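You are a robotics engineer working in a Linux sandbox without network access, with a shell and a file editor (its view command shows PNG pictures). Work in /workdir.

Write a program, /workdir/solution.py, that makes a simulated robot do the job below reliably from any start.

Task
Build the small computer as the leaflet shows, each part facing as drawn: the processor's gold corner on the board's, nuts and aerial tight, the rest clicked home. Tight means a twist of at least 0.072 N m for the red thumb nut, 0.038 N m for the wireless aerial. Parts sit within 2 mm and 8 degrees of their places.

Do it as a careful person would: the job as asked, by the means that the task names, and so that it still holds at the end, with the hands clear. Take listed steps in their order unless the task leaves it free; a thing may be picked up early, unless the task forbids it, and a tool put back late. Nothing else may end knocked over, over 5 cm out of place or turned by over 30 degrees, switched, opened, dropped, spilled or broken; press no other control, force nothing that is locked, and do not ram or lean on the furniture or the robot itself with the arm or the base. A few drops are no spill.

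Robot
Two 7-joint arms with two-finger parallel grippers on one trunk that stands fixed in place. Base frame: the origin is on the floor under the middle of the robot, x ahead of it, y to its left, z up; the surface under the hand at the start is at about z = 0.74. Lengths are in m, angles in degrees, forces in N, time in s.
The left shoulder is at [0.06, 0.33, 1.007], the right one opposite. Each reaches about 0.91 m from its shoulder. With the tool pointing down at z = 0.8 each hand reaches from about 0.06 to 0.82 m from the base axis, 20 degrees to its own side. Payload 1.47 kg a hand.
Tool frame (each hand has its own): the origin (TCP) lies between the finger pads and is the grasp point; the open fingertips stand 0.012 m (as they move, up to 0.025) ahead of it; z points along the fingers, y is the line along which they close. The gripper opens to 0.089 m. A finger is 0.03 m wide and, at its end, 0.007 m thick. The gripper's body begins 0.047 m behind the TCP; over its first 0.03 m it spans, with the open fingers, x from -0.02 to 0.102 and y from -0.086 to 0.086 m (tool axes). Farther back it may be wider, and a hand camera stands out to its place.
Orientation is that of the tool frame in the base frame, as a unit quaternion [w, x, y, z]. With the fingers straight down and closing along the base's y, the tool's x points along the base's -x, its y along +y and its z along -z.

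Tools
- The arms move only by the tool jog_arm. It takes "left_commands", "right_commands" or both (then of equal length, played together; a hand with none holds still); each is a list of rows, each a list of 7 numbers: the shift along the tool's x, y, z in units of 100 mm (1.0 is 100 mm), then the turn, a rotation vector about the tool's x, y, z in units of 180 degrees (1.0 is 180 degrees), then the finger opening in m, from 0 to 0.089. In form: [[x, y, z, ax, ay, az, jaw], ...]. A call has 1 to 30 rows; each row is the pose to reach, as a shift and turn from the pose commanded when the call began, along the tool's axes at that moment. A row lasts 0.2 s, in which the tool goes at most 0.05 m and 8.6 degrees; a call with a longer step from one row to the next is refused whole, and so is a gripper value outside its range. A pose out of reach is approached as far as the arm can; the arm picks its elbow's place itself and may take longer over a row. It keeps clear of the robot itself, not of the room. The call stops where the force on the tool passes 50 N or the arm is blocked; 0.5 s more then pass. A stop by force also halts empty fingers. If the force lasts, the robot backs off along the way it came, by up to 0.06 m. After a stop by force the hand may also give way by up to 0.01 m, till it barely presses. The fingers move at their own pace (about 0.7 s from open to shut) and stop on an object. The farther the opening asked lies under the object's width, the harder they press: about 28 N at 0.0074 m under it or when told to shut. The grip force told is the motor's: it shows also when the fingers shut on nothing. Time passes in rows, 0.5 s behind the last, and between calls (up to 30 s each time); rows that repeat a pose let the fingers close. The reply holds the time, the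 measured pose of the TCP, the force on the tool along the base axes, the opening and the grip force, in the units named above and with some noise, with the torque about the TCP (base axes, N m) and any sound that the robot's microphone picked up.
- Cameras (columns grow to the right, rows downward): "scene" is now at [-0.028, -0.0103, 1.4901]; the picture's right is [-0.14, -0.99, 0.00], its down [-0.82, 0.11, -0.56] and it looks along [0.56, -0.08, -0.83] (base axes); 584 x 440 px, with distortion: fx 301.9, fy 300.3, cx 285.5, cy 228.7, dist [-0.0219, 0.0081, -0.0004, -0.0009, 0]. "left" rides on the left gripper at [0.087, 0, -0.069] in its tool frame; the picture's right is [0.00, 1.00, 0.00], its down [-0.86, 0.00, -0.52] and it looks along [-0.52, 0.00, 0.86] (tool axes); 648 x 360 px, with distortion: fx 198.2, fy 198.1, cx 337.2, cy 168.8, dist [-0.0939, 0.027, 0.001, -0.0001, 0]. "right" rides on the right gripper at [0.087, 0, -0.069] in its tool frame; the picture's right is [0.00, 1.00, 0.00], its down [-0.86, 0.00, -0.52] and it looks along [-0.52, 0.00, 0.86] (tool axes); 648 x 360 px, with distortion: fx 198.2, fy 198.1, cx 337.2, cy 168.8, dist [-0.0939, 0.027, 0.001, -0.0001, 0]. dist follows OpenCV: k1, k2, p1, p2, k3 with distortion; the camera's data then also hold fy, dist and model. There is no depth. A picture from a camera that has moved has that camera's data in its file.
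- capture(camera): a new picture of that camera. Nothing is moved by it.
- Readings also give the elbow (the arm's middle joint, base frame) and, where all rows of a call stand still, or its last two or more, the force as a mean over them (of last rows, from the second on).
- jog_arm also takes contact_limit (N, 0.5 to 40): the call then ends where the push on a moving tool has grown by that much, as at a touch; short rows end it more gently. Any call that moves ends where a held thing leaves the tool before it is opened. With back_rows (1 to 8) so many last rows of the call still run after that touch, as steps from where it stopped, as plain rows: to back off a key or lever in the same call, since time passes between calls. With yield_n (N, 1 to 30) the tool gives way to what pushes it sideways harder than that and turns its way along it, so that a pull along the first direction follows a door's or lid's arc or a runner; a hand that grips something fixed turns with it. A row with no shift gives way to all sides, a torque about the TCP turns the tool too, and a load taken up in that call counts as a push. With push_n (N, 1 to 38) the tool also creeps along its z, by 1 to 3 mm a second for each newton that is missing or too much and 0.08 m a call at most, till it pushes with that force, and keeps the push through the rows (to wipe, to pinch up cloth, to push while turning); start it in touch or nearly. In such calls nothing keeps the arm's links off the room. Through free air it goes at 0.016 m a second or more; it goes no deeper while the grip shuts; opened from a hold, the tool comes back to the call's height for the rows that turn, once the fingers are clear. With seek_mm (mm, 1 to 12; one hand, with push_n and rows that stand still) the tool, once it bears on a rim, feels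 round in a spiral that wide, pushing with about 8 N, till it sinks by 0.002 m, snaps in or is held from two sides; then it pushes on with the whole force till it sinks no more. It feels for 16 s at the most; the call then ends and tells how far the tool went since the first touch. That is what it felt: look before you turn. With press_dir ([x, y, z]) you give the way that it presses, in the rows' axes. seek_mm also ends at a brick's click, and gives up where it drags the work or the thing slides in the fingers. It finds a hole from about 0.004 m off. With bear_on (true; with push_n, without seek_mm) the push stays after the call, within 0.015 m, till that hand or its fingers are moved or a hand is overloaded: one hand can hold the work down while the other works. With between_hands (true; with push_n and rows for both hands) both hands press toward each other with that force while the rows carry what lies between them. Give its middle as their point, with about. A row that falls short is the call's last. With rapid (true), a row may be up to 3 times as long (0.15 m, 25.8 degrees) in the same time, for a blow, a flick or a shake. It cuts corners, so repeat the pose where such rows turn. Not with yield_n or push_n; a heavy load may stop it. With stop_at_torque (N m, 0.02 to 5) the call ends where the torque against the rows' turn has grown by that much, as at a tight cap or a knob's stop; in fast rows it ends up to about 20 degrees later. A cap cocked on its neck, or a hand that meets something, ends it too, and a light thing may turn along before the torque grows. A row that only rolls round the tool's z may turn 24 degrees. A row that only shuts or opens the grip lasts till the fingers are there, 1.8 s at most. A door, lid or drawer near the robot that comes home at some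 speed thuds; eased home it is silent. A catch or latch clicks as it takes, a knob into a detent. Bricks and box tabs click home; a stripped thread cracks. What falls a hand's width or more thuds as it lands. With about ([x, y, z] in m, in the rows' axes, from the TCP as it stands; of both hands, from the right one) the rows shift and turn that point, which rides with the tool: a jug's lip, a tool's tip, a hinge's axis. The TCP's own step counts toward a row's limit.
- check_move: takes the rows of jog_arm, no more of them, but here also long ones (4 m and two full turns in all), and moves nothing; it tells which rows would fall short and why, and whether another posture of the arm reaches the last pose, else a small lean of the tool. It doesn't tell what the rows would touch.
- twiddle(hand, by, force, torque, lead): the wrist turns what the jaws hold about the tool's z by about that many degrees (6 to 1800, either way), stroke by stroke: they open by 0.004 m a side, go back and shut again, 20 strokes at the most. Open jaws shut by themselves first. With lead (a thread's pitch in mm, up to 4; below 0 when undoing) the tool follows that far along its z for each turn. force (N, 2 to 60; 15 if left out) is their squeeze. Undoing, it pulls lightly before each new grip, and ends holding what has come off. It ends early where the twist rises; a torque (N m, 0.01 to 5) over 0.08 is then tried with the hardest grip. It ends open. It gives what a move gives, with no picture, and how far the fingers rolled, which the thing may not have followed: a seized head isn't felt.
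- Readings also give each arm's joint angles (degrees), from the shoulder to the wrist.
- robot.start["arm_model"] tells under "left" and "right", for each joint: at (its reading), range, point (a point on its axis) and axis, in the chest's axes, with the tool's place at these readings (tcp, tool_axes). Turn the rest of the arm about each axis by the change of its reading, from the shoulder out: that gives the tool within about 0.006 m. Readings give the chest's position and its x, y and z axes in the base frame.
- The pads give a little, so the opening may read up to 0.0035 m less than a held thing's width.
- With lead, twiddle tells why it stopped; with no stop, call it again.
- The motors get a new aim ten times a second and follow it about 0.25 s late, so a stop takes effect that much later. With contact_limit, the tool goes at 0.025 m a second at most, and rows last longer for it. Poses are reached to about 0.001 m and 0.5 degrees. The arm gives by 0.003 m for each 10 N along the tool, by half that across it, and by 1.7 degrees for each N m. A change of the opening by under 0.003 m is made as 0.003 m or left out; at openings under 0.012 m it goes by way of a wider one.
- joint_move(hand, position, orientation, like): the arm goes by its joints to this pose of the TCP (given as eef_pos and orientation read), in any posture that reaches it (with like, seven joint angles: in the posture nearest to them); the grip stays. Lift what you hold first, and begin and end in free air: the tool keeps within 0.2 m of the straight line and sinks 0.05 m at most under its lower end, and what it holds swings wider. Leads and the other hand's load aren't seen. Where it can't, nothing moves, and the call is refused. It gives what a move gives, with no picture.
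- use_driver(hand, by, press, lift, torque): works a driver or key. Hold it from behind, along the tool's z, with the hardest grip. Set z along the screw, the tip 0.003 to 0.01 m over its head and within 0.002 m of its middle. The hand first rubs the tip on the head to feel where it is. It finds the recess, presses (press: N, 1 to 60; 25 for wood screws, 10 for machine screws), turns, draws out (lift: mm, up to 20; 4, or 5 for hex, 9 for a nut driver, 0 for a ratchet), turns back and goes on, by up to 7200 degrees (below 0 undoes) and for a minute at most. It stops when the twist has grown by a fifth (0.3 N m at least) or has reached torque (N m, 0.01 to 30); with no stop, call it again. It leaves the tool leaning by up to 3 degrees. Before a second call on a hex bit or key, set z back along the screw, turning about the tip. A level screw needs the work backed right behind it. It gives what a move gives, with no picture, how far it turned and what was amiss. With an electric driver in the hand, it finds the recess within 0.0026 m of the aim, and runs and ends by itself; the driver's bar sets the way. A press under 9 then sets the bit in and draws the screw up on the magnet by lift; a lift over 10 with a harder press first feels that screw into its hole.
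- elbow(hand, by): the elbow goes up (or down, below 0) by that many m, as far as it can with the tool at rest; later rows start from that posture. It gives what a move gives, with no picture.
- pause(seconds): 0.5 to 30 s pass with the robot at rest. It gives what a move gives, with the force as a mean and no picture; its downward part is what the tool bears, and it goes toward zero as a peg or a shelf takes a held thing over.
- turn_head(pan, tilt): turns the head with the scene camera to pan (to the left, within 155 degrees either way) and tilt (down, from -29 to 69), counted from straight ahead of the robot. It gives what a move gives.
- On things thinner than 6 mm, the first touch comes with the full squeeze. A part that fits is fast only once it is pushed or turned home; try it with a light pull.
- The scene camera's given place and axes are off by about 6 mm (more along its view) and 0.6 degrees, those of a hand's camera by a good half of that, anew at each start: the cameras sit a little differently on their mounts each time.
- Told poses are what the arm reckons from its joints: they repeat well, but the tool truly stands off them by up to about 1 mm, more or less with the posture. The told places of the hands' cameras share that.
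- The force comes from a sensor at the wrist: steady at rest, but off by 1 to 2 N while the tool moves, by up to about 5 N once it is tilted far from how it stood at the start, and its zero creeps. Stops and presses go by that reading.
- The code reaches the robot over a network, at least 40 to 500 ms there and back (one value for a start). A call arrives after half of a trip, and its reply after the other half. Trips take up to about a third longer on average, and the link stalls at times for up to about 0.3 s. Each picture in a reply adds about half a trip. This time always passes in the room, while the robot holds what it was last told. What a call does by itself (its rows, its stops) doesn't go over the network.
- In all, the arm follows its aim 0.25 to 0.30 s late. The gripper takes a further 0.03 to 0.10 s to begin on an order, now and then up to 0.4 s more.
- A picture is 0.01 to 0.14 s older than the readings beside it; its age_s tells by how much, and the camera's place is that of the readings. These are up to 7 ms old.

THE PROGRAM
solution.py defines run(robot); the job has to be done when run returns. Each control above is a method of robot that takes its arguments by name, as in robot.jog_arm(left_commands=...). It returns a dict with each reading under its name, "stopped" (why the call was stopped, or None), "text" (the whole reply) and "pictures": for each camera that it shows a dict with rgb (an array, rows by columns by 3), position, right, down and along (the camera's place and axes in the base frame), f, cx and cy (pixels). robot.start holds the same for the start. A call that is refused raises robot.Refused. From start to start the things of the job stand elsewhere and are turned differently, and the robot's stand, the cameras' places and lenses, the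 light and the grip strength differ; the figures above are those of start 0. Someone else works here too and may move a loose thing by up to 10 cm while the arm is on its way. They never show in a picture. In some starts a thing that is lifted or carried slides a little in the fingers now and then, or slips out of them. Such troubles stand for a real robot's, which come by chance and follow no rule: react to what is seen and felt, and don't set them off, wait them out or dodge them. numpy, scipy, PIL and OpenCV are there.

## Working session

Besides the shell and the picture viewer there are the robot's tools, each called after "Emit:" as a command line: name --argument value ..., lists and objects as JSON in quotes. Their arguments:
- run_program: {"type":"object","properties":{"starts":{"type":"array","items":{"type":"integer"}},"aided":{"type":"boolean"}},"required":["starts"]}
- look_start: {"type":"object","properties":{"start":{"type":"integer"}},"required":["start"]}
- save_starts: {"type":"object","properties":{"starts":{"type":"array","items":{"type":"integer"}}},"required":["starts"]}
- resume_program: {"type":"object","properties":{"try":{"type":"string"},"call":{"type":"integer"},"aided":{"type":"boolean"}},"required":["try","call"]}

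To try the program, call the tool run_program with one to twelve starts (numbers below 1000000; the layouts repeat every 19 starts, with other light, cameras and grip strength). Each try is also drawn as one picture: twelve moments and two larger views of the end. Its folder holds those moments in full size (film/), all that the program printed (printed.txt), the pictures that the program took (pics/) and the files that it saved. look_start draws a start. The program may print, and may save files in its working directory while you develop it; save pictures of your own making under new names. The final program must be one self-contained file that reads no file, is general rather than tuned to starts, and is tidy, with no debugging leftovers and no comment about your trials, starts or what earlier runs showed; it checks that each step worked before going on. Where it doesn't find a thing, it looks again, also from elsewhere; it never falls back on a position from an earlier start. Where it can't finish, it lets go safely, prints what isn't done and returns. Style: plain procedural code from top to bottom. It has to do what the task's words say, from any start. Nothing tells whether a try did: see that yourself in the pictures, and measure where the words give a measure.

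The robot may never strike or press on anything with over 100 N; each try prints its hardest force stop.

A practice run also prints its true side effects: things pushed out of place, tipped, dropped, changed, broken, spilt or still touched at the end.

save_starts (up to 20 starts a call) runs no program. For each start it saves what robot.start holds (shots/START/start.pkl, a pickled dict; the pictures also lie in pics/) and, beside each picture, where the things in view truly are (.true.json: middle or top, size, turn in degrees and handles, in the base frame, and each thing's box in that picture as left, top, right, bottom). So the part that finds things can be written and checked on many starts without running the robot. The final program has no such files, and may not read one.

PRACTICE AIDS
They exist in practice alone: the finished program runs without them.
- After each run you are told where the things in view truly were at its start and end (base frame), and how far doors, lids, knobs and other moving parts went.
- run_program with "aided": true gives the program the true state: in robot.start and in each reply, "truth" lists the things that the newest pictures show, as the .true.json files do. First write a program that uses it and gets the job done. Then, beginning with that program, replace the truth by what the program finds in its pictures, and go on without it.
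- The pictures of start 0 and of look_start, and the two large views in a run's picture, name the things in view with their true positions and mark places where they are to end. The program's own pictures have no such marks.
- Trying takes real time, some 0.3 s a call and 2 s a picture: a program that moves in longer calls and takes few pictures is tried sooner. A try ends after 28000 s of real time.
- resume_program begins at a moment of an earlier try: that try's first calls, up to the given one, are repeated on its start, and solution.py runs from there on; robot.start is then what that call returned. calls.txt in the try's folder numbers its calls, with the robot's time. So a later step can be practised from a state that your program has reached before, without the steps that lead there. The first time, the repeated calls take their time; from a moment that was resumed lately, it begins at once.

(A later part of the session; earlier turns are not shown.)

```bash
cd /workdir && ls && ls runs && cat runs/010_start3/log.txt | head -100 && ls runs/010_start3 && wc -l src/*.py dev/*.py
```

```text
dev
pics
runs
shots
solution.py
src
start0
002_start1
003_start0
004_start3
005_start3
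006_start3
007_start3
008_start3
009_start0
009_start1
009_start2
009_start4
009_start5
009_start6
009_start7
009_start8
009_start9
010_start3
   5.1 c1   mv r [ 303.2 -491.8 1059.9] err [-0.31  0.2  -0.14 -0.04  0.11 -0.04] F [ 0.4 -0.4 -0.3] w 88.8  
   6.4 c2   mv r [ 300. -500. 1060.] err [-0.06 -0.5  -0.2  -0.03  0.11 -0.13] F [ 0.09  0.04 -0.06] w 88.8  
  10.5 c3   mv l [ 330.  360. 1050.] err [-0.03  0.3  -0.22  0.    0.04 -0.  ] F [ 0.69 -0.05 -0.24] w 88.8  
  10.5 c4 view 0 left
  13.4 c5   mv l [ 560.  360. 1050.] err [-0.36 -0.4   0.4  -0.08 -0.04 -0.01] F [ 1.16  0.14 -0.27] w 88.8  
  13.4 c6 view 1 left
  16.4 c7   mv l [ 560.  100. 1050.] err [ 0.36  0.1  -0.4   0.    0.04 -0.  ] F [ 0.89  0.11 -0.24] w 88.8  
  16.4 c8 view 2 left
  19.3 c9   mv l [ 330.  100. 1050.] err [ 0.23  0.4   0.83  0.    0.04 -0.  ] F [ 0.5   0.1  -0.18] w 88.8  
  19.3 c10 view 3 left
  22.9 c11   mv l [ 300.  500. 1060.] err [-0.5  -0.87 -0.1   0.09  0.33  0.27] F [-0.09  0.47 -0.07] w 88.8  
  26.2 c12   mv r [ 330. -360. 1050.] err [-0.92  1.    0.2   0.21 -0.04  0.2 ] F [0.13 0.42 0.11] w 88.8  
  26.2 c13 view 4 right
  29.1 c14   mv r [ 560. -360. 1050.] err [ 0.74 -0.   -0.58  0.01  0.03 -0.08] F [0.85 0.26 0.15] w 88.8  
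  29.1 c15 view 5 right
  32.1 c16   mv r [ 560. -100. 1050.] err [ 0.15  0.2   0.16  0.09 -0.05 -0.07] F [ 0.41  0.42 -0.02] w 88.8  
  32.1 c17 view 6 right
  35.0 c18   mv r [ 330. -100. 1050.] err [-0.12 -0.1   0.91 -0.33  0.03  0.02] F [ 0.15  0.46 -0.2 ] w 88.8  
  35.0 c19 view 7 right
  41.2 c20   mv r [400. -12. 872.] err [ 0.53 -0.34  0.2   0.23 -0.03 -0.02] F [ 0.34  0.   -0.21] w 88.8  
  41.2 c21 view 8 right
  44.8 c22   mv r [400. -12. 902.] err [ 0.16  0.44 -0.15  0.27  0.2   0.24] F [0.39 0.22 0.38] w 88.8  
  44.8 c23 view 9 right
  48.3 c24   mv r [400. -12. 852.] err [ 0.01 -0.28 -0.1  -0.24  0.27 -0.22] F [ 0.22  0.17 -0.29] w 88.8  
  48.3 c25 view 10 right
  51.9 c26   mv r [400. -12. 902.] err [-0.07 -0.07  0.85 -0.15  0.02  0.29] F [-0.11  0.86 -1.49] w 88.8  
  51.9 c27 view 11 right
  55.4 c28   mv r [400. -12. 827.] err [ 0.47 -0.18 -0.6  -0.16 -0.02 -0.01] F [ 0.2  -0.14 -0.27] w 88.8  
  55.4 c29 view 12 right
  55.4 c29 calibrated right [ 0.58  2.99 -4.47  0.24  0.21 -0.03] [396.58 -13.82 751.95  -0.13   0.3  -90.  ] 0.9800535249072463 [ 86.84  -0.45 -69.03]
  60.6 c30   mv r [ 300. -500. 1060.] err [ 0.03  0.94  1.8   0.06 -0.22 -0.27] F [-0.2  -0.47 -0.08] w 88.8  
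  65.7 c31   mv l [396.6 -13.8 871.9] err [-2.04 -0.09  1.75 -0.33 -0.15 -0.2 ] F [ 0.1 -0.1 -0.1] w 88.8  
  66.6 c32   mv l [396.6 -13.8 871.9] err [-2.14  0.4   1.65 -0.33 -0.15 -0.32] F [-0.02 -0.06 -0.07] w 88.8  
  66.6 c33 view 13 left
  70.2 c34   mv l [396.6 -13.8 901.9] err [ 0.44 -0.55 -0.18 -0.28  0.12  0.01] F [ 0.72  0.54 -0.15] w 88.8  
  70.2 c35 view 14 left
  73.7 c36   mv l [396.6 -13.8 851.9] err [-0.01 -0.17  0.55 -0.05 -0.1  -0.09] F [-0.35  0.04  0.05] w 88.8  
  73.7 c37 view 15 left
  77.3 c38   mv l [396.6 -13.8 901.9] err [-0.01 -0.23 -0.06 -0.25  0.05 -0.19] F [-0.03 -0.03 -1.45] w 88.8  
  77.3 c39 view 16 left
  80.8 c40   mv l [396.6 -13.8 826.9] err [ 0.59 -0.49 -0.35 -0.07  0.09  0.2 ] F [-0.27  0.14  0.11] w 88.8  
  80.8 c41 view 17 left
  80.8 c41 calibrated left [-0.6  -0.27  5.08 -0.09  0.12 -0.11] [397.32 -14.4  751.91  -0.03   0.09 -89.73] 0.9768507002303549 [ 86.47  -0.95 -69.06]
  80.8 c41 fit board [-3.29  1.79  0.32 -0.12  0.07 -0.09] edges 0.80 colours 0.78
  80.8 c41 fit holder [ 2.14  1.25  0.67  0.28  0.1  -0.07] edges 0.92 colours 0.78
  80.8 c41 spot processor [([271.0, -204.0], 0.73), ([271.0, -189.0], 0.46), ([256.0, -207.0], 0.46), ([271.0, -219.0], 0.39), ([286.0, -204.0], 0.36), ([760.0, -192.0], 0.35), ([745.0, -192.0], 0.35), ([697.0, -192.0], 0.34)]
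  80.8 c41 fit processor [-0.29  0.77 -0.03  0.01 -0.   -0.27] edges 0.52 colours 0.90
  80.8 c41 spot graphics card [([203.0, -93.0], 0.75), ([203.0, -108.0], 0.58), ([206.0, -78.0], 0.52), ([206.0, -123.0], 0.51), ([288.0, -90.0], 0.45), ([203.0, -63.0], 0.45), ([206.0, -48.0], 0.43), ([206.0, -138.0], 0.43)]
  80.8 c41 fit graphics card [-0.09 -0.51  1.45  1.1   1.05  1.31] edges 0.68 colours 0.78
  80.8 c41 spot fan [([343.0, -504.0], 0.8), ([346.0, -489.0], 0.43), ([328.0, -501.0], 0.41), ([340.0, -519.0], 0.41), ([838.0, -174.0], 0.4), ([358.0, -504.0], 0.4), ([541.0, 246.0], 0.39), ([193.0, -234.0], 0.39)]
  80.8 c41 fit fan [ 0.08  0.83  0.46  0.28  0.49 -3.96] edges 0.97 colours 0.80
  80.8 c41 spot heat sink [([259.0, -366.0], 0.7), ([274.0, -372.0], 0.55), ([247.0, -375.0], 0.54), ([802.0, -186.0], 0.51), ([718.0, -186.0], 0.51), ([262.0, -351.0], 0.5), ([262.0, -381.0], 0.5), ([277.0, -351.0], 0.5)]
  80.8 c41 fit heat sink [-0.4   1.14  1.58  1.43 -0.43  1.18] edges 0.77 colours 0.77
  80.8 c41 spot nut [([535.0, 93.0], 0.88), ([226.0, 138.0], 0.84), ([253.0, 0.0], 0.84), ([199.0, 96.0], 0.81), ([241.0, 138.0], 0.54), ([268.0, 0.0], 0.54), ([829.0, -258.0], 0.54), ([202.0, 495.0], 0.52)]
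  80.8 c41 fit nut 1 [ 0.58 -2.08  0.02  0.01 -0.01 -0.  ] edges 0.77 colours 0.95
  80.8 c41 fit nut 2 [ 1.59  1.25  0.02 -0.    0.   -0.  ] edges 0.73 colours 0.96
  80.8 c41 fit nut 3 [ 0.19 -0.05  0.04  0.    0.01  0.  ] edges 0.63 colours 0.98
  80.8 c41 fit nut 4 [-3.15 -0.16  0.05  0.    0.    0.  ] edges 0.73 colours 0.96
  80.8 c41 spot spacer [([550.0, 264.0], 0.95), ([562.0, 177.0], 0.92), ([214.0, 321.0], 0.91), ([361.0, 327.0], 0.77), ([526.0, 159.0], 0.72), ([292.0, -183.0], 0.71), ([532.0, 222.0], 0.7), ([430.0, 144.0], 0.69)]
  80.8 c41 fit spacer 1 [-0.12  0.98 -0.02 -0.01 -0.   -0.  ] edges 0.93 colours 0.94
  80.8 c41 fit spacer 2 [-1.32  0.26  0.02 -0.   -0.01  0.  ] edges 0.74 colours 0.85
  80.8 c41 fit spacer 3 [-1.91  1.01 -0.02  0.01  0.02 -0.  ] edges 0.89 colours 0.88
  80.8 c41 fit spacer 4 [-1.23 -2.23 -0.02 -0.01  0.   -0.  ] edges 0.86 colours 0.88
  80.8 c41 MARK step spacer
  80.8 c41 plan spacer 1 left cost 1.1 13 [180.    -0.01  -0.  ]
  99.8 c42   mv l [549.9 265.  800.6] err [-0.88 -0.31  0.32 -0.22 -0.35 -0.11] F [-0.1  0.4  0.1] w 22.4  
  99.8 c43 view 18 left
  99.8 c43 fit spacer 1 [-0.59 -0.05 -0.05  0.    0.02 -0.  ] edges 0.79 colours 1.00
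  99.8 c43 plan spacer 1 left cost 0.3 13 [180.    -0.01   0.02]
 101.5 c44   mv l [549.3 264.9 786.6] err [-0.31  0.43  0.28  0.23  0.25 -0.11] F [-0.1  0.   0.1] w 22.4  
 103.2 c45   mv l [549.3 264.9 770.1] err [ 0.1  -0.37 -0.42  0.23  0.25 -0.23] F [-0.1  0.2  0.2] w 22.4 {'contact_limit': 6} 
 104.3 c46   mv l [549.3 264.9 767.1] err [ 0.    0.43 -0.32 -0.22 -0.32  0.34] F [-0.1  0.4 -0.2] w 22.4 {'contact_limit': 6} 
 105.6 c47   mv l [549.3 264.5 767.4] err [ 0.   0.1 -0.1  0.  -0.   0. ] F [-0.12  0.29 -0.05] w 12.4  
 105.6 c47 closed spacer 1 12.4 13 [-0.   -0.43  0.32  0.22  0.32 -0.34] [-0.12  0.29 -0.05]
 107.1 c48   mv l [549.3 264.4 797.5] err [ 0.4 -0.   0.3 -0.  -0.   0. ] F [-0.1  0.2 -0.1] w 12.4  
 111.8 c49   mv l [319.9  82.2 815.5] err [ 0.48 -0.3   0.55 -0.16  0.04 -0.05] F [-0.3  0.4  0. ] w 12.4  
 111.8 c50 view 19 left
 111.8 c50 load spacer 1 [-0.12  0.    0.51 -0.   -0.34 -0.  ] edges 0.90 colours 1.00 12.4
 111.8 c50 assembly frame [1.45 0.2  0.07 0.07 0.18 0.13] edges 0.86
 113.5 c51   mv l [319.8  80.5 809.7] err [-0.53 -0.03  0.35 -0.01 -0.1   0.08] F [0.1 0.3 0. ] w 12.4  
 114.4 c52   mv l [319.8  80.5 806.2] err [ 0.67 -0.02 -0.06 -0.01 -0.1   0.08] F [-0.1  0.   0. ] w 12.4  
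 115.3 c53   mv l [319.8  80.5 803.7] err [-0.43 -0.32 -0.75 -0.01 -0.1   0.08] F [-0.3  0.1 -0.1] w 12.4  
 115.3 c53 MARK over spacer 1
 117.0 c54   mv l [319.8  80.5 778.7] err [ -0.68   0.4  -21.65  -0.01  -0.1    0.08] F [-0.2  0.1  0.5] w 12.4 {'contact_limit': 4} {'stopped': "stopped in row 6 (left hand): the force on the tool changed by as much as was asked; the commanded pose now lies on the row's line, as far along as the tool got", 'stopped in row 6 (left hand)': "the force on the tool changed by as much as was asked; the commanded pose now lies on the row's line, as far along as the tool got"}
 117.0 c54 fed [ -0.68   0.4  -20.65  -0.01  -0.1    0.08] [-0.2  0.1  0.5]
 117.0 c54 home [ -0.68   0.4  -20.65  -0.01  -0.1    0.08] [-0.2  0.1  0.5]
 118.3 c55   mv l [320.2  79.9 800.4] err [-0.    0.    0.   -0.    0.   -0.49] F [-0.21  0.15  0.17] w 20.4  
 120.2 c56   mv l [320.1  80.1 845.4] err [-0.19  0.26  0.3  -0.   -0.   -0.  ] F [-0.3  0.   0.1] w 20.4  
 120.2 c57 view 20 left
 120.2 c57 MARK step spacer
 120.2 c57 plan spacer 2 left cost 0.8 13 [150.    -0.    -0.01]
 125.9 c58   mv l [560.7 177.3 800.7] err [ 0.31  1.28  0.36  0.16 -0.29  0.27] F [-0.2  0.   0.3] w 23.2  
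 125.9 c59 view 21 left
 125.9 c59 fit spacer 2 [ 0.18 -0.44 -0.09  0.03  0.04  0.  ] edges 0.95 colours 0.99
 125.9 c59 plan spacer 2 left cost 0.2 13 [150.     0.02   0.03]
 127.7 c60   mv l [560.9 176.8 786.6] err [ 0.84 -0.59 -0.43  0.04 -0.22  0.27] F [-0.4  0.1 -0.1] w 23.2  
 129.4 c61   mv l [560.9 176.8 770.1] err [-0.81  0.14 -0.33 -0.17  0.32 -0.34] F [-0.1  0.2 -0.1] w 23.2 {'contact_limit': 6} 
 130.5 c62   mv l [560.9 176.8 767.1] err [ 0.53  0.06  0.27  0.16 -0.24  0.27] F [-0.3  0.2 -0.1] w 23.2 {'contact_limit': 6} 
 131.8 c63   mv l [561.3 176.5 766.8] err [-0.04  0.14 -0.   -0.    0.    0.  ] F [-0.26  0.17 -0.03] w 12.0  
 131.8 c63 closed spacer 2 12.0 13 [-0.53 -0.05 -0.27 -0.16  0.24 -0.27] [-0.26  0.17 -0.03]
calls.txt
film
film.png
log.txt
mark_41.pkl
mark_53.pkl
mark_57.pkl
mark_69.pkl
mark_73.pkl
pics
printed.txt
snap_000_.pkl
snap_001_.pkl
snap_002_.pkl
snap_003_.pkl
snap_004_.pkl
snap_005_.pkl
snap_006_.pkl
snap_007_.pkl
snap_008_.pkl
snap_009_.pkl
snap_010_.pkl
snap_011_.pkl
snap_012_.pkl
snap_013_.pkl
snap_014_.pkl
snap_015_.pkl
snap_016_.pkl
snap_017_.pkl
snap_018_spacer_1.pkl
snap_019_spacer_1.pkl
snap_020_spacer_1.pkl
snap_021_spacer_2.pkl
snap_022_spacer_2.pkl
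snap_023_spacer_2.pkl
snap_024_spacer_3.pkl
solution.py
texts.txt
  150 src/a_geometry.py
   95 src/b_models.py
  205 src/c_fit.py
  130 src/d_find.py
   93 src/e_motion.py
  167 src/f_world.py
  201 src/g_job.py
   37 dev/base0.py
   26 dev/c1.py
   44 dev/c2.py
   27 dev/cal0.py
   33 dev/devlog.py
   11 dev/e1.py
   13 dev/e2.py
   24 dev/e3.py
   25 dev/e4.py
   44 dev/e5.py
   25 dev/e6.py
   15 dev/f1.py
   20 dev/f2.py
   12 dev/f3.py
   15 dev/f4.py
   39 dev/g.py
   17 dev/meas.py
   10 dev/mk.py
   19 dev/s1.py
   22 dev/s2.py
   25 dev/s3.py
   72 dev/sf.py
   15 dev/t1.py
 1631 total
```

```bash
cd /workdir && cat src/a_geometry.py src/b_models.py
```

```text
"""Builds the small computer of the leaflet with a two-armed robot.

Lengths are in mm and angles in degrees. A pose is a 4 x 4 matrix in the base frame.
"""
import itertools

import cv2
import numpy as np
from scipy.spatial.transform import Rotation

# ---------------------------------------------------------------- poses


def shift(x=0.0, y=0.0, z=0.0):
    pose = np.eye(4)
    pose[:3, 3] = x, y, z
    return pose


def turn(x=0.0, y=0.0, z=0.0):
    pose = np.eye(4)
    pose[:3, :3] = cv2.Rodrigues(np.radians([x, y, z]))[0]
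    return pose


def from_six(six):
    return shift(*six[:3]) @ turn(*six[3:6])


def to_six(pose):
    return np.r_[pose[:3, 3], Rotation.from_matrix(pose[:3, :3]).as_rotvec(degrees=True)]


def inverse(pose):
    return np.linalg.inv(pose)


def apply(pose, points):
    return np.asarray(points, float) @ pose[:3, :3].T + pose[:3, 3]


def length(vectors):
    return np.linalg.norm(vectors, axis=-1)


def heading(pose):
    return np.degrees(np.arctan2(pose[1, 0], pose[0, 0]))


def wrap(angle, period=360.0):
    return (angle + period / 2) % period - period / 2


def at_height(pose, z):
    return shift(z=z - pose[2, 3]) @ pose


# ---------------------------------------------------------------- shapes: lists of convex solids


def prism(outline, low, high, material):
    """A convex solid over a counter-clockwise outline."""
    outline = np.array(outline, float)
    count = len(outline)
    foot, top = np.c_[outline, [low] * count], np.c_[outline, [high] * count]
    up = np.tile([0.0, 0.0, 1.0], (count, 1))
    sides = np.cross(np.roll(foot, -1, 0) - foot, up)
    sides /= length(sides)[:, None]
    edges = np.vstack([np.stack([foot, np.roll(foot, -1, 0), sides, -up], 1),
                       np.stack([top, np.roll(top, -1, 0), sides, up], 1),
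                       np.stack([foot, top, sides, np.roll(sides, 1, 0)], 1)])
    corners = np.vstack([foot, top])
    return {"edges": edges, "corners": corners, "material": material, "outlined": True,
            "middle": corners.mean(0), "radius": length(corners - corners.mean(0)).max(),
            "normals": np.vstack([sides, up[0], -up[0]]), "limits": np.r_[(sides * foot).sum(1), high, -low]}


def box(x0, x1, y0, y1, z0, z1, material="black"):
    return prism([(x0, y0), (x1, y0), (x1, y1), (x0, y1)], z0, z1, material)


def block(x, y, half_x, half_y, z0, z1, material="black"):
    return box(x - half_x, x + half_x, y - half_y, y + half_y, z0, z1, material)


def rod(x, y, radius, z0, z1, material="black"):
    angles = np.radians(np.arange(0, 360, 18))
    return prism(np.c_[x + radius * np.cos(angles), y + radius * np.sin(angles)], z0, z1, material)


def plate(half_x, half_y, radius, z0, z1, material="black"):
    """A rectangle with rounded corners."""
    angles = np.radians([90 * quarter + part for quarter in range(4) for part in (0.1, 30, 60, 89.9)])
    ring = np.c_[np.cos(angles), np.sin(angles)]
    return prism(np.sign(ring) * [half_x - radius, half_y - radius] + radius * ring, z0, z1, material)


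def faint(solid):
    """A solid whose outline doesn't show clearly in pictures."""
    return dict(solid, outlined=False)


def square(half):
    return [(-half, -half), (half, -half), (half, half), (-half, half)]


def corners_of(shape, pose=np.eye(4)):
    return apply(pose, np.vstack([solid["corners"] for solid in shape]))


def placed(shape, pose):
    """The shape's solids carried to a pose."""
    solids = []
    for solid in shape:
        normals, edges = solid["normals"] @ pose[:3, :3].T, solid["edges"] @ pose[:3, :3].T
        edges[:, :2] += pose[:3, 3]
        solids.append(dict(solid, edges=edges, normals=normals, limits=solid["limits"] + normals @ pose[:3, 3],
                           corners=apply(pose, solid["corners"]), middle=apply(pose, solid["middle"])))
    return solids


def separations(shape, other, pose):
    """For each pair of solids, how far the other's lies outside the best face of the shape's."""
    heights = np.vstack([solid["normals"] for solid in shape]) @ corners_of(other, pose).T
    heights -= np.concatenate([solid["limits"] for solid in shape])[:, None]
    heights = np.minimum.reduceat(heights, np.cumsum([0] + [len(solid["corners"]) for solid in other[:-1]]), 1)
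    return np.maximum.reduceat(heights, np.cumsum([0] + [len(solid["limits"]) for solid in shape[:-1]]), 0)


def clearance(shape, pose, others):
    """The smallest gap between a shape and other shapes at their poses; below zero where they overlap."""
    return min([np.maximum(separations(shape, other, inverse(pose) @ at),
                           separations(other, shape, inverse(at) @ pose).T).min() for other, at in others], default=99)


def tip_depth(opening):
    """How far the fingertips stand ahead of the TCP; they swing on 55 mm links."""
    return np.sqrt(55.0 ** 2 - (opening / 2 - 9.0) ** 2) - 30.3


def gripper_shape(opening):
    tip, half = tip_depth(opening), opening / 2
    solids = [box(-22, 22, -45, 45, -80, -45), box(-38, 38, -52, 52, -220, -80)]
    for side in (-1, 1):
        solids += [block(0, side * (half + 3.7), 15, 3.7, tip - 40, tip),
                   block(0, side * (half + 7), 8.5, 7, tip - 40, tip - 10.5),
                   block(0, side * (half + 10), 17, 10, tip - 60, tip - 36),
                   block(0, side * (half + 16), 12, 12, tip - 70, tip - 42),
                   block(0, side * (half + 26), 10, 16, -100, tip - 56)]
    return solids


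# ---------------------------------------------------------------- the kit

TABLE = 740.0
STUDS = [(x - 20, y) for x, y in square(77)]
PORTS = [(-37.7, -23, 27), (-18.8, -1.4, 29), (2.8, 21.1, 15), (26.2, 39.8, 27)]

# All parts have the frame's axes when they are fitted: x toward the drive's dock, y away from the red stripe.
SHAPES = {
    "frame": [plate(124.7, 99.6, 8, -5, 0, "white"), box(-85, 45, -96.5, -91.5, 0, 0.2, "red"),
              block(102, -40, 7.9, 39.4, 0, 23), rod(104, 70, 5.5, 0, 12, "gold"), rod(104, 70, 3, 12, 17.5, "gold"),
              *[rod(x, y, 2, 0, 20.5, "metal") for x, y in STUDS]],
    "leaflet": placed([box(-207, 207, 0, 310, -3, 0, "white")], turn(x=61)),
    "holder": [plate(114.8, 84.8, 6, -3, 0), faint(block(98, -20, 7.8, 39.4, 0, 23)),
               faint(block(-65, -64, 37, 3.6, 0, 8)), faint(block(-65, -18, 37, 3.6, 0, 8)),
               faint(block(-85, 48, 8, 28, 0, 8)), faint(block(33, 6, 3.6, 32, 0, 8))],
    "stand": [block(0, 0, 55, 55, -26.6, -1.6)],
    "spacer": [rod(0, 0, 6.55, 0, 14)],
    "board": [block(0, 0, 85, 85, -1.6, 0, "blue"), *[rod(x, y, 5.1, 0, 0.1, "gold") for x, y in square(77)],
              block(0, 14, 16.6, 16.6, 3.8, 4, "gold"), *[faint(block(x, y + 14, 5.5, 5.5, 0, 3.7)) for x, y in square(17)],
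              prism([(-34.2, -20.1), (-18.8, -20.1), (-34.2, -4.6)], 0, 0.1, "gold"),
              block(0, -40, 36.7, 3.6, 0, 7), block(0, -64, 36.7, 3.6, 0, 7),
              block(-64, 0, 3.6, 30.9, 0, 10, "white"), block(64, 0, 7.2, 27.5, 0, 12.2, "white"),
              *[rod(x, 14, 3.8, 0, 11.5, "white") for x in (-35, 35)],
              *[faint(rod(x, 14, 1.9, 11.5, 20, "white")) for x in (-35, 35)],
              *[block(12.08 * k, 50.8, 3.6, 3.6, 0, 5, "metal") for k in range(-2, 3)],
              *[faint(box(x0, x1, 63, 85, 0, top - 0.2, "metal")) for x0, x1, top in PORTS],
              *[box(x0, x1, 63, 85, top - 0.2, top, "white") for x0, x1, top in PORTS]],
    "nut": [rod(0, 0, 8.05, 3, 13, "red"), rod(0, 0, 5, 0, 3, "red"), rod(0, 0, 2.1, 13, 13.1, "hole")],
    "processor": [block(0, 0, 18.8, 18.8, 0, 1.4, "green"), faint(block(0, 0, 15.3, 15.3, 1.4, 4.1, "white")),
                  block(0, 0, 15.3, 15.3, 4.1, 4.2, "white"),
                  prism([(-15.3, -15.3), (-3.5, -15.3), (-15.3, -3.5)], 4.2, 4.3, "gold")],
    "heat sink": [block(0, 0, 26.6, 27, 0, 29.5, "metal"), *[block(x, 0, 7.5, 7, 3.5, 5, "white") for x in (-34.5, 34.5)],
                  *[block(x, 0, 2.3, 2.3, 5, 5.1, "hole") for x in (-35, 35)],
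                  *[block(x, y, 3.7, 3.7, 29.5, 29.7) for x, y in square(20)],
                  *[faint(rod(x, y, 1.7, 29.7, 34.5)) for x, y in square(20)]],
    "fan": [plate(25, 25, 4.9, 0, 14.6), faint(rod(0, 0, 17, 14.6, 14.65, "blue")), rod(0, 0, 6, 14.65, 14.7, "white")],
    "memory": [block(0, 0, 34, 0.7, 0, 30, "green"), faint(block(0, 0, 30, 1.9, 11, 25)),
               box(-29, 5.1, -2.1, -1.9, 12.6, 23.8, "white")],
    "graphics card": [box(-0.8, 0.8, -50, 55.6, 8, 62.2, "red"), faint(box(-0.8, 0.8, -28, 28, 3.8, 8, "red")),
                      box(-0.8, 0.8, -28, -18, 0, 3.8, "gold"), box(-0.8, 0.8, -14, 28, 0, 3.8, "gold"),
                      box(0.8, 12, -35.9, 29.8, 16.9, 56.8), box(-4.7, 13.8, 55.6, 56.6, 12.1, 70.4, "metal"),
                      box(0.8, 7.4, 44.3, 55.6, 26.3, 41.8, "metal")],
    "power module": [block(0, 0, 4.2, 24.9, 0, 13, "white"), box(-3.6, -1.9, -23, 23, 13, 40, "gold"),
                     faint(box(-1.9, 5.5, -19, 19, 14, 37))],
    "aerial": [rod(0, 0, 6.1, 0, 22), faint(rod(0, 0, 5.6, 22, 36)), rod(0, 0, 4.5, 36, 65), rod(0, 0, 3.9, 65, 100)],
    "drive": [block(0, 0, 3.3, 34.9, 0, 100), box(3.3, 3.5, -28.5, 28.5, 50.3, 59.5, "green")],
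}

LYING_FACE_UP = turn(y=-90)
LYING_FACE_DOWN = turn(y=90)

# How each thing rests on the table, and the step and range of the turns in which to look for it.
RESTS = {"frame": ([shift(z=12)], 6, 360), "board": ([shift(z=26.6)], 6, 360), "holder": ([shift(z=3)], 6, 360),
         "leaflet": ([shift(z=3) @ turn(z=-135)], 3, 90), "spacer": ([shift()], 360, 360), "nut": ([shift()], 360, 360),
         "processor": ([shift(z=14)], 15, 360), "heat sink": ([shift()], 10, 180), "fan": ([shift()], 10, 90),
         "graphics card": ([shift(35, 0, 4) @ LYING_FACE_UP, shift(-35, 0, 13) @ LYING_FACE_DOWN], 10, 360)}

IN_HOLDER = {"memory 1": shift(-65, -64, 3), "memory 2": shift(-65, -18, 3), "power module": shift(-85, 48, 1),
             "aerial": shift(-30, 60, 3), "drive": shift(98, -20, 1)}

# Where a thing looks otherwise from afar than its shape tells: the leaflet's foot and the filled holder.
LOOKS = {"leaflet": [box(-207, 207, 0, 24, 0, 3, "white"), box(-225, 225, 24, 50, 20, 30, "white")],
         "holder": SHAPES["holder"] + [block(-65, -64, 34, 5, 0, 23, "green"), block(-65, -18, 34, 5, 0, 23, "green"),
                                       block(-87, 48, 4, 23, 0, 25, "gold")]}

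# Grips from above, as x, y and height of the fingertips in the part, the yaw and the part's width there.
GRIPS = {"spacer": [(0, 0, 2.5, yaw, 13) for yaw in range(0, 180, 15)],
         "nut": [(0, 0, 3, yaw, 16) for yaw in range(0, 180, 15)],
         "board": [(0, -52, 0.8, 0, 31.2), (0, -52, 0.8, 90, 73.4)],
         "processor": [(0, 0, -1.5, 0, 37.6), (0, 0, -1.5, 90, 37.6)],
         "heat sink": [(0, 0, 10, 0, 54), (0, 0, 15, 90, 53.5)],
         "fan": [(0, 0, 2.5, 0, 50), (0, 0, 2.5, 90, 50)],
         "memory": [(0, 0, 11, 0, 3.8)],
         "graphics card": [(5.6, 0, 38, 90, 12.8)],
         "power module": [(0.9, 0, 17, 90, 9.1)],
         "aerial": [(0, 0, 48, yaw, 9) for yaw in range(0, 180, 15)],
         "drive": [(0, 0, 66, 90, 7)]}
ROUND = ("spacer", "nut", "aerial")

# The leaflet's steps: each part, its seat in the frame, and how far over the seat it begins to enter.
BOARD_SEAT = shift(-20, 0, 15.6)
STEPS = [*[("spacer", shift(x, y), 22) for x, y in STUDS],
         ("board", BOARD_SEAT, 8),
         *[("nut", shift(x, y, 15.6), 6.5) for x, y in STUDS],
         ("processor", BOARD_SEAT @ shift(0, 14, 4), 4),
         ("heat sink", BOARD_SEAT @ shift(0, 14, 8.3), 9),
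         ("fan", BOARD_SEAT @ shift(0, 14, 38), 5),
         ("memory", BOARD_SEAT @ shift(0, -40, 2), 6),
         ("memory", BOARD_SEAT @ shift(0, -64, 2), 6),
         ("graphics card", BOARD_SEAT @ shift(-64, 0, 2), 9),
         ("power module", BOARD_SEAT @ shift(64, 0, 2), 11),
         ("aerial", shift(104, 70, 12), 8),
         ("drive", shift(102, -40, 1), 23)]
```

```bash
cd /workdir && cat src/c_fit.py src/d_find.py
```

```text
# ---------------------------------------------------------------- fitting shapes to pictures

# For each material, a mix of red, green and blue that is higher on it than beside it.
CONTRAST = {"black": (-1, -1, -1), "red": (1, -0.8, -0.5), "gold": (1, 0, -1), "white": (1, 0, -0.3),
            "blue": (0, -1, 0.6), "green": (0, 0, 0), "metal": (0, 0, 0), "hole": (0, 0, 0)}


def project(lens, points):
    """Pixels of points given in the camera's frame."""
    fx, fy, cx, cy, k1, k2, p1, p2 = lens
    depth = np.maximum(points[..., 2], 1.0)
    x, y = np.clip(points[..., 0] / depth, -5, 5), np.clip(points[..., 1] / depth, -5, 5)
    r2 = x * x + y * y
    scale = 1 + r2 * (k1 + r2 * k2)
    return np.stack([fx * (x * scale + 2 * p1 * x * y + p2 * (r2 + 2 * x * x)) + cx,
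                     fy * (y * scale + p1 * (r2 + 2 * y * y) + 2 * p2 * x * y) + cy], -1)


def pixels_of(view, points):
    return project(view["lens"], apply(inverse(view["pose"]), points))


def sample(image, pixels):
    """The image at an array of pixels with two leading axes; zero outside the picture."""
    return cv2.remap(image, np.clip(pixels, -9, 9999).astype(np.float32), None, cv2.INTER_LINEAR)


def hidden(points, eye, solids, grow):
    """Which points have one of the solids, grown by a margin, between them and the eye."""
    result = np.zeros(len(points), bool)
    rays = (points - eye) / length(points - eye)[:, None]
    for solid in solids:
        middle = solid["middle"] - eye
        near = np.flatnonzero(middle @ middle - (rays @ middle) ** 2 < (solid["radius"] + 2 * abs(grow)) ** 2)
        start = solid["normals"] @ eye - solid["limits"] - grow
        slope = (points[near] - eye) @ solid["normals"].T + 1e-9
        enter = np.where(slope < 0, -start / slope, 0).max(1, initial=0)
        leave = np.where(slope > 0, -start / slope, 1).min(1, initial=1)
        result[near[enter < leave]] = True
    return result


def in_sight(view, points, others=()):
    """Which points of the base frame the view shows, past its own gripper and other things."""
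    pixels = pixels_of(view, points)
    seen = ((pixels > 4) & (pixels < np.array(view["image"].shape[1::-1]) - 5)).all(1)
    for shape, pose in [(gripper_shape(view["opening"]), view["tool"]), *others]:
        back = inverse(pose)
        seen[seen] = ~hidden(apply(back, points[seen]), apply(back, view["pose"][:3, 3]), shape, 1.2)
    return seen


def outline(view, shape, pose, others=()):
    """Points on the visible outlines of a shape's solids, with their outward directions in the picture."""
    drawn = [solid for solid in shape if solid["outlined"]]
    edges = np.vstack([solid["edges"] for solid in drawn])
    contrast = np.vstack([[CONTRAST[solid["material"]]] * len(solid["edges"]) for solid in drawn])
    to_camera = inverse(view["pose"]) @ pose
    eye = inverse(to_camera)[:3, 3]
    facing = ((eye - edges[:, :1]) * edges[:, 2:]).sum(2) > 0
    ends = edges[:, :2] - eye
    ends /= length(ends)[..., None]
    span = view["lens"][0] * length(ends[:, 0] - ends[:, 1])
    counts = np.where(facing[:, 0] != facing[:, 1], np.ceil(span / 2 - 0.15), 0).astype(int)
    edge = np.repeat(np.arange(len(edges)), counts)
    along = (np.arange(len(edge)) - (np.cumsum(counts) - counts)[edge] + 0.5) / counts[edge]
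    run = edges[edge, 1] - edges[edge, 0]
    points = edges[edge, 0] + along[:, None] * run
    keep = in_sight(view, apply(pose, points), others)
    keep[keep] = ~hidden(points[keep], eye, shape, -0.1)
    points, run, edge, along = points[keep], run[keep], edge[keep], along[keep]
    pixels = project(view["lens"], apply(to_camera, points))
    tangent = project(view["lens"], apply(to_camera, points + 1e-3 * run)) - pixels
    normal = tangent[:, ::-1] * [1, -1] / (length(tangent)[:, None] + 1e-12)
    outward = np.cross(run, points - eye)
    outward *= (np.sign((outward * edges[edge, 2:].sum(1)).sum(1)) / length(outward))[:, None]
    outward = project(view["lens"], apply(to_camera, points + 0.1 * outward)) - pixels
    normal *= np.where((normal * outward).sum(1) < 0, -1, 1)[:, None]
    return {"points": points, "pixels": pixels, "normal": normal, "contrast": contrast[edge],
            "edge": edge, "along": along,  # DEV
            "weight": span[edge] / counts[edge] / 2}


def edge_strength(view, line, pixels, spread):
    """Change of colour across the outline at trial pixels (one row a point), where its sense fits the material."""
    tangent = line["normal"][:, None, ::-1] * [1, -1]
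    slopes = [sum(sample(image, pixels + step * tangent) for step in spread) for image in view["slopes"]]
    inward = -(slopes[0] * line["normal"][:, None, :1] + slopes[1] * line["normal"][:, None, 1:]) / len(spread)
    return length(inward), (inward * line["contrast"][:, None]).sum(2) >= 0


def match_edges(view, shape, pose, reach, others=()):
    """The outline, with the offset in pixels from each point to the picture's edge nearby."""
    line = outline(view, shape, pose, others)
    if not len(line["points"]):
        return dict(line, offset=np.zeros(0), trust=np.zeros(0))
    steps = np.arange(-2 * reach - 0.5, 2 * reach + 0.6, 0.5)
    trials = line["pixels"][:, None] + steps[:, None] * line["normal"][:, None]
    strength, sensible = edge_strength(view, line, trials, (-1.5, 0, 1.5))
    before, here, after = strength[:, :-2], strength[:, 1:-1], strength[:, 2:]
    peak = (here > before) & (here >= after) & sensible[:, 1:-1]
    merit = peak * here * np.exp(-0.5 * (steps[1:-1] / reach) ** 2)
    best = np.arange(len(merit)), merit.argmax(1)
    bend = np.maximum(2 * here[best] - before[best] - after[best], 1e-6)
    line["offset"] = steps[1:-1][best[1]] + np.clip(0.25 * (after[best] - before[best]) / bend, -0.25, 0.25)
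    line["trust"] = peak[best] * np.clip((here[best] - view["grain"]) / 6, 0, 1)
    return line


def misses(line, lens, to_camera):
    moved = project(lens, apply(to_camera, line["points"])) - line["pixels"]
    return (moved * line["normal"]).sum(1) - line["offset"]


def least_misses(errors, weight, values, leeway, scale):
    """Robust Gauss-Newton steps; each value is drawn toward zero by its leeway."""
    first = errors(values)
    slope = np.stack([(errors(values + 0.01 * step) - first) / 0.01 for step in np.eye(len(values))], 1)
    pull, change = 1 / np.square(leeway), np.zeros(len(values))
    for _ in range(6):
        firm = weight / (1 + ((first + slope @ change) / scale) ** 2)
        change = -np.linalg.solve((slope.T * firm) @ slope + np.diag(pull), (slope.T * firm) @ first + pull * values)
    return values + change


def support(lines):
    """The share of the outlines that lies on edges of the pictures."""
    found = sum((line["weight"] * line["trust"] * (abs(line["offset"]) < 0.8)).sum() for line in lines)
    return found / (sum(line["weight"].sum() for line in lines) + 2)


def refine(shape, pose, views, leeway, others=(), reach=2.5):
    """The pose near the given one whose outlines fit the views best, and its support.

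    The leeway tells how far it may stray along and about each of its own axes.
    """
    six = np.zeros(6)
    for width in (reach, reach, 0.5 * reach + 0.5, 1.0, 1.0):
        lines = [match_edges(view, shape, pose @ from_six(six), width, others) for view in views]
        starts = [inverse(view["pose"]) @ pose for view in views]

        def errors(values):
            return np.concatenate([misses(line, view["lens"], start @ from_six(values))
                                   for line, view, start in zip(lines, views, starts)])
        weight = np.concatenate([line["weight"] * line["trust"] for line in lines])
        six = least_misses(errors, weight, six, leeway, 0.4 * width)
    return pose @ from_six(six), support(lines)


def search(shape, poses, views, offsets, others=()):
    """Among the poses, each moved by each of the offsets, the one with most edges under its outlines."""
    best, best_score = poses[0], -1.0
    for pose in poses:
        score, total = np.zeros(len(offsets)), 2.0
        for view in views:
            line = outline(view, shape, pose, others)
            line = {key: value[::1 + len(value) // 250] for key, value in line.items()}
            if len(line["points"]):
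                points = apply(pose, line["points"])[:, None] + offsets
                pixels = pixels_of(view, points)
                strength, sensible = edge_strength(view, line, pixels, (0,))
                score += line["weight"] @ (sensible * strength / (strength + 10))
                total += line["weight"].sum()
        if score.max() / total > best_score:
            best, best_score = shift(*offsets[score.argmax()]) @ pose, score.max() / total
    return best


def lattice(step, *spans):
    """Offsets on a grid that reaches each span either way."""
    return np.array(list(itertools.product(*[step * np.arange(-(span // step), span // step + 1) for span in spans])))


def make_view(shot, camera):
    """A hand camera's picture in balanced colours, with its true pose and that of the tool that carries it."""
    picture = shot["picture"]
    image = np.float32(picture["rgb"] * camera["gains"])
    smooth = cv2.GaussianBlur(image, (0, 0), 0.6)
    slopes = [cv2.Scharr(smooth, -1, 1, 0, scale=1 / 32), cv2.Scharr(smooth, -1, 0, 1, scale=1 / 32)]
    return dict(shot, image=image, slopes=slopes, grain=1.5 * np.median(length(slopes[0][::4, ::4])),
                pose=shot["told"] @ camera["error"], tool=shot["told"] @ inverse(camera["mount"]),
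                lens=np.r_[picture["f"], picture["fy"], picture["cx"] - 0.5, picture["cy"] - 0.5, picture["dist"][:4]])


def camera_error(shape, pose, views):
    """How a hand camera sits off its told place, from views of one thing, and that thing's pose.

    Each view may stray a little by itself too, as the arm does.
    """
    leeway = np.r_[4, 4, 5, 0.4, 0.4, 0.4, 9, 9, 0.3, 0.2, 0.2, 3, [0.4, 0.4, 0.4, 0.1, 0.1, 0.1] * len(views)]
    values = np.zeros(len(leeway))

    def strayed(values):
        return [dict(view, pose=view["tool"] @ from_six(stray) @ inverse(view["tool"]) @ view["told"] @ from_six(values))
                for view, stray in zip(views, values[12:].reshape(-1, 6))]

    def errors(values):
        return np.concatenate([misses(line, view["lens"], inverse(view["pose"]) @ pose @ from_six(values[6:]))
                               for line, view in zip(lines, strayed(values))])
    for reach in (8, 6, 4, 2.5, 1.5, 1, 1):
        lines = [match_edges(view, shape, pose @ from_six(values[6:]), reach) for view in strayed(values)]
        weight = np.concatenate([line["weight"] * line["trust"] for line in lines])
        values = least_misses(errors, weight, values, leeway, 0.4 * reach)
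    return from_six(values), pose @ from_six(values[6:]), support(lines)


# ---------------------------------------------------------------- finding things by their colours

TABLE_COLOUR = np.array([88.0, 120.0, 137.0])

# Each material's brightness, redness and blueness, and the spread of each.
COLOURS = {"table": (4.8, -0.21, 0.12, 0.33, 0.055, 0.045), "black": (3.75, -0.05, 0.01, 0.3, 0.07, 0.08),
           "white": (5.15, -0.03, -0.04, 0.3, 0.05, 0.06), "metal": (4.5, -0.05, -0.02, 0.28, 0.055, 0.06),
           "red": (4.35, 0.7, -0.02, 0.5, 0.3, 0.08), "gold": (4.7, 0.2, -0.45, 0.4, 0.1, 0.15),
           "blue": (4.4, -0.19, 0.45, 0.45, 0.09, 0.15), "green": (3.95, -0.24, -0.16, 0.35, 0.09, 0.06)}


def material_shares(rgb):
    """For each material, how well each colour of an array fits it, from 0 to 1."""
    level = rgb.mean(-1)
    tint = np.stack([np.log(level + 10), *[(rgb[..., k] - rgb[..., 1]) / (level + 25) for k in (0, 2)]], -1)
    odds = np.array([(1 + (((tint - np.float32(colour[:3])) / np.float32(colour[3:])) ** 2).sum(-1) / 6) ** -4
                     for colour in COLOURS.values()])
    return dict(zip(COLOURS, odds / odds.max(0)))


def colour_balance(views):
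    """The gains that give the table its usual colour."""
    points = lattice(10, 200, 500, 0) + [480, 0, TABLE]
    colours = [sample(view["image"], pixels_of(view, points)[None])[0][in_sight(view, points)] for view in views]
    return TABLE_COLOUR / np.median(np.vstack(colours), 0)


def first_hits(shape, eye, rays):
    """Where each ray from the eye first meets the shape, as a multiple of the ray, and the material there."""
    depth, material = np.full(len(rays), np.inf), np.full(len(rays), "table")
    for solid in [solid for solid in shape if solid["material"] in COLOURS]:
        start, slope = solid["normals"] @ eye - solid["limits"], rays @ solid["normals"].T + 1e-9
        enter = np.where(slope < 0, -start / slope, 0).max(1)
        hit = enter < np.minimum(np.where(slope > 0, -start / slope, np.inf).min(1), depth)
        depth[hit], material[hit] = enter[hit], solid["material"]
    return depth, material


def material_weights(materials):
    """Weights that let a material count by the root of its share of the samples."""
    _, which, counts = np.unique(materials, return_inverse=True, return_counts=True)
    return counts[which] ** -0.5 / np.sqrt(counts).sum()


def likeness(shape, pose, views, others=()):
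    """How well the colours in the views fit the shape at this pose, from 0 to 1."""
    corners = corners_of(shape)
    aims = np.random.default_rng(0).uniform(corners.min(0), corners.max(0), (900, 3))
    colours, materials = [], []
    for view in views:
        eye = apply(inverse(pose), view["pose"][:3, 3])
        depth, material = first_hits(shape, eye, aims - eye)
        points = apply(pose, eye + (aims - eye) * np.minimum(depth, 9)[:, None])
        seen = np.isfinite(depth) & in_sight(view, points, others)
        colours.append(sample(view["image"], pixels_of(view, points)[None])[0][seen])
        materials.extend(material[seen])
    if len(materials) < 10:
        return 0.0
    shares = material_shares(np.vstack(colours))
    return material_weights(materials) @ [shares[name][k] for k, name in enumerate(materials)]


def uncovered(view, covers):
    """An image that is 1 where the view looks past its own gripper and the covering things."""
    mask = np.ones(view["image"].shape[:2], np.float32)
    for shape, pose in [(gripper_shape(view["opening"])[2:], view["tool"]), *covers]:
        for solid in shape:
            pixels = pixels_of(view, apply(pose, solid["corners"]))
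            if abs(pixels).max() < 1500:
                cv2.fillConvexPoly(mask, cv2.convexHull(np.int32(pixels.round())), 0)
    mask[int(pixels_of(view, apply(view["tool"], [22, 0, -38]))[1]):] = 0
    return cv2.erode(mask, np.ones((3, 3)), borderValue=0)


def new_chart(views, cell, covers=(), middle=(490, 0), span=(350, 660)):
    """A chart from above of the table round a point, made from the views."""
    axes = [middle[k] + cell * np.arange(-(span[k] // cell), span[k] // cell + 1) for k in (0, 1)]
    sources = [(view, uncovered(view, covers), material_shares(view["image"])) for view in views]
    chart = {"cell": cell, "cells": np.stack(np.meshgrid(*axes, indexing="ij"), -1), "sources": sources, "layers": {}}
    bare = cv2.morphologyEx(np.uint8(chart_layer(chart, TABLE)["table"] > 0.8), cv2.MORPH_OPEN, np.ones((5, 5)))
    chart["on table"] = cv2.fillConvexPoly(bare, cv2.convexHull(cv2.findNonZero(bare)), 1) if bare.any() else bare
    return chart


def chart_layer(chart, height):
    """The material shares of the chart's cells at a height. Steep views count most."""
    if height not in chart["layers"]:
        points = np.dstack([chart["cells"], np.full(chart["cells"].shape[:2], height)])
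        sums, total = dict.fromkeys(COLOURS, 0), np.float32(1e-5)
        for view, clear, shares in chart["sources"]:
            pixels, rays = pixels_of(view, points), view["pose"][:3, 3] - points
            weight = sample(clear, pixels) * np.float32(np.maximum(rays[..., 2], 0) / length(rays)) ** 8
            sums = {name: sums[name] + weight * sample(shares[name], pixels) for name in sums}
            total = total + weight
        chart["layers"][height] = {name: sums[name] / total for name in sums}
    return chart["layers"][height]


def template_scores(chart, shape, pose):
    """How well the shape, seen from above with bare table round it, fits at each cell of the chart."""
    cell = chart["cell"]
    half = int(abs(corners_of(shape, pose)[:, :2]).max() / cell) + 4
    eye = apply(inverse(pose), [0, 0, TABLE + 1e5])
    ground = lattice(cell, half * cell, half * cell, 0) + [0, 0, TABLE]
    depth, material = (part.reshape(2 * half + 1, -1) for part in first_hits(shape, eye, apply(inverse(pose), ground) - eye))
    heights = TABLE + 3 * np.round(np.sqrt((1 - np.minimum(depth, 1)) * 1e5 / 3)) ** 2
    distance = cv2.distanceTransform(np.uint8(material == "table"), cv2.DIST_L2, 3)
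    used = (distance == 0) | ((distance > 1.2) & (distance < 3.2))
    logs, weights = [], []
    for name in np.unique(material[used]):
        cells = used & (material == name)
        share = sum(cv2.filter2D(chart_layer(chart, height)[name], -1, np.float32(cells & (heights == height)),
                                 borderType=cv2.BORDER_REPLICATE) for height in np.unique(heights[cells]))
        logs.append(np.log(0.05 + 0.95 * share / int(cells.sum())))
        weights.append(int(cells.sum()) ** 0.4)
    return np.exp(sum(weight * log for weight, log in zip(weights, logs)) / sum(weights)) * chart["on table"]


def spot(chart, shape, poses, count=1):
    """The best places in the chart for the shape in one of the poses, best first, as (pose, score)."""
    scores = np.array([template_scores(chart, shape, pose) for pose in poses])
    best, found = scores.max(0), []
    for _ in range(count):
        row, column = np.unravel_index(best.argmax(), best.shape)
        place = chart["cells"][row, column]
        found.append((shift(*place) @ poses[scores[:, row, column].argmax()], best[row, column]))
        best[length(chart["cells"] - place) < 14] = 0
    return found
```

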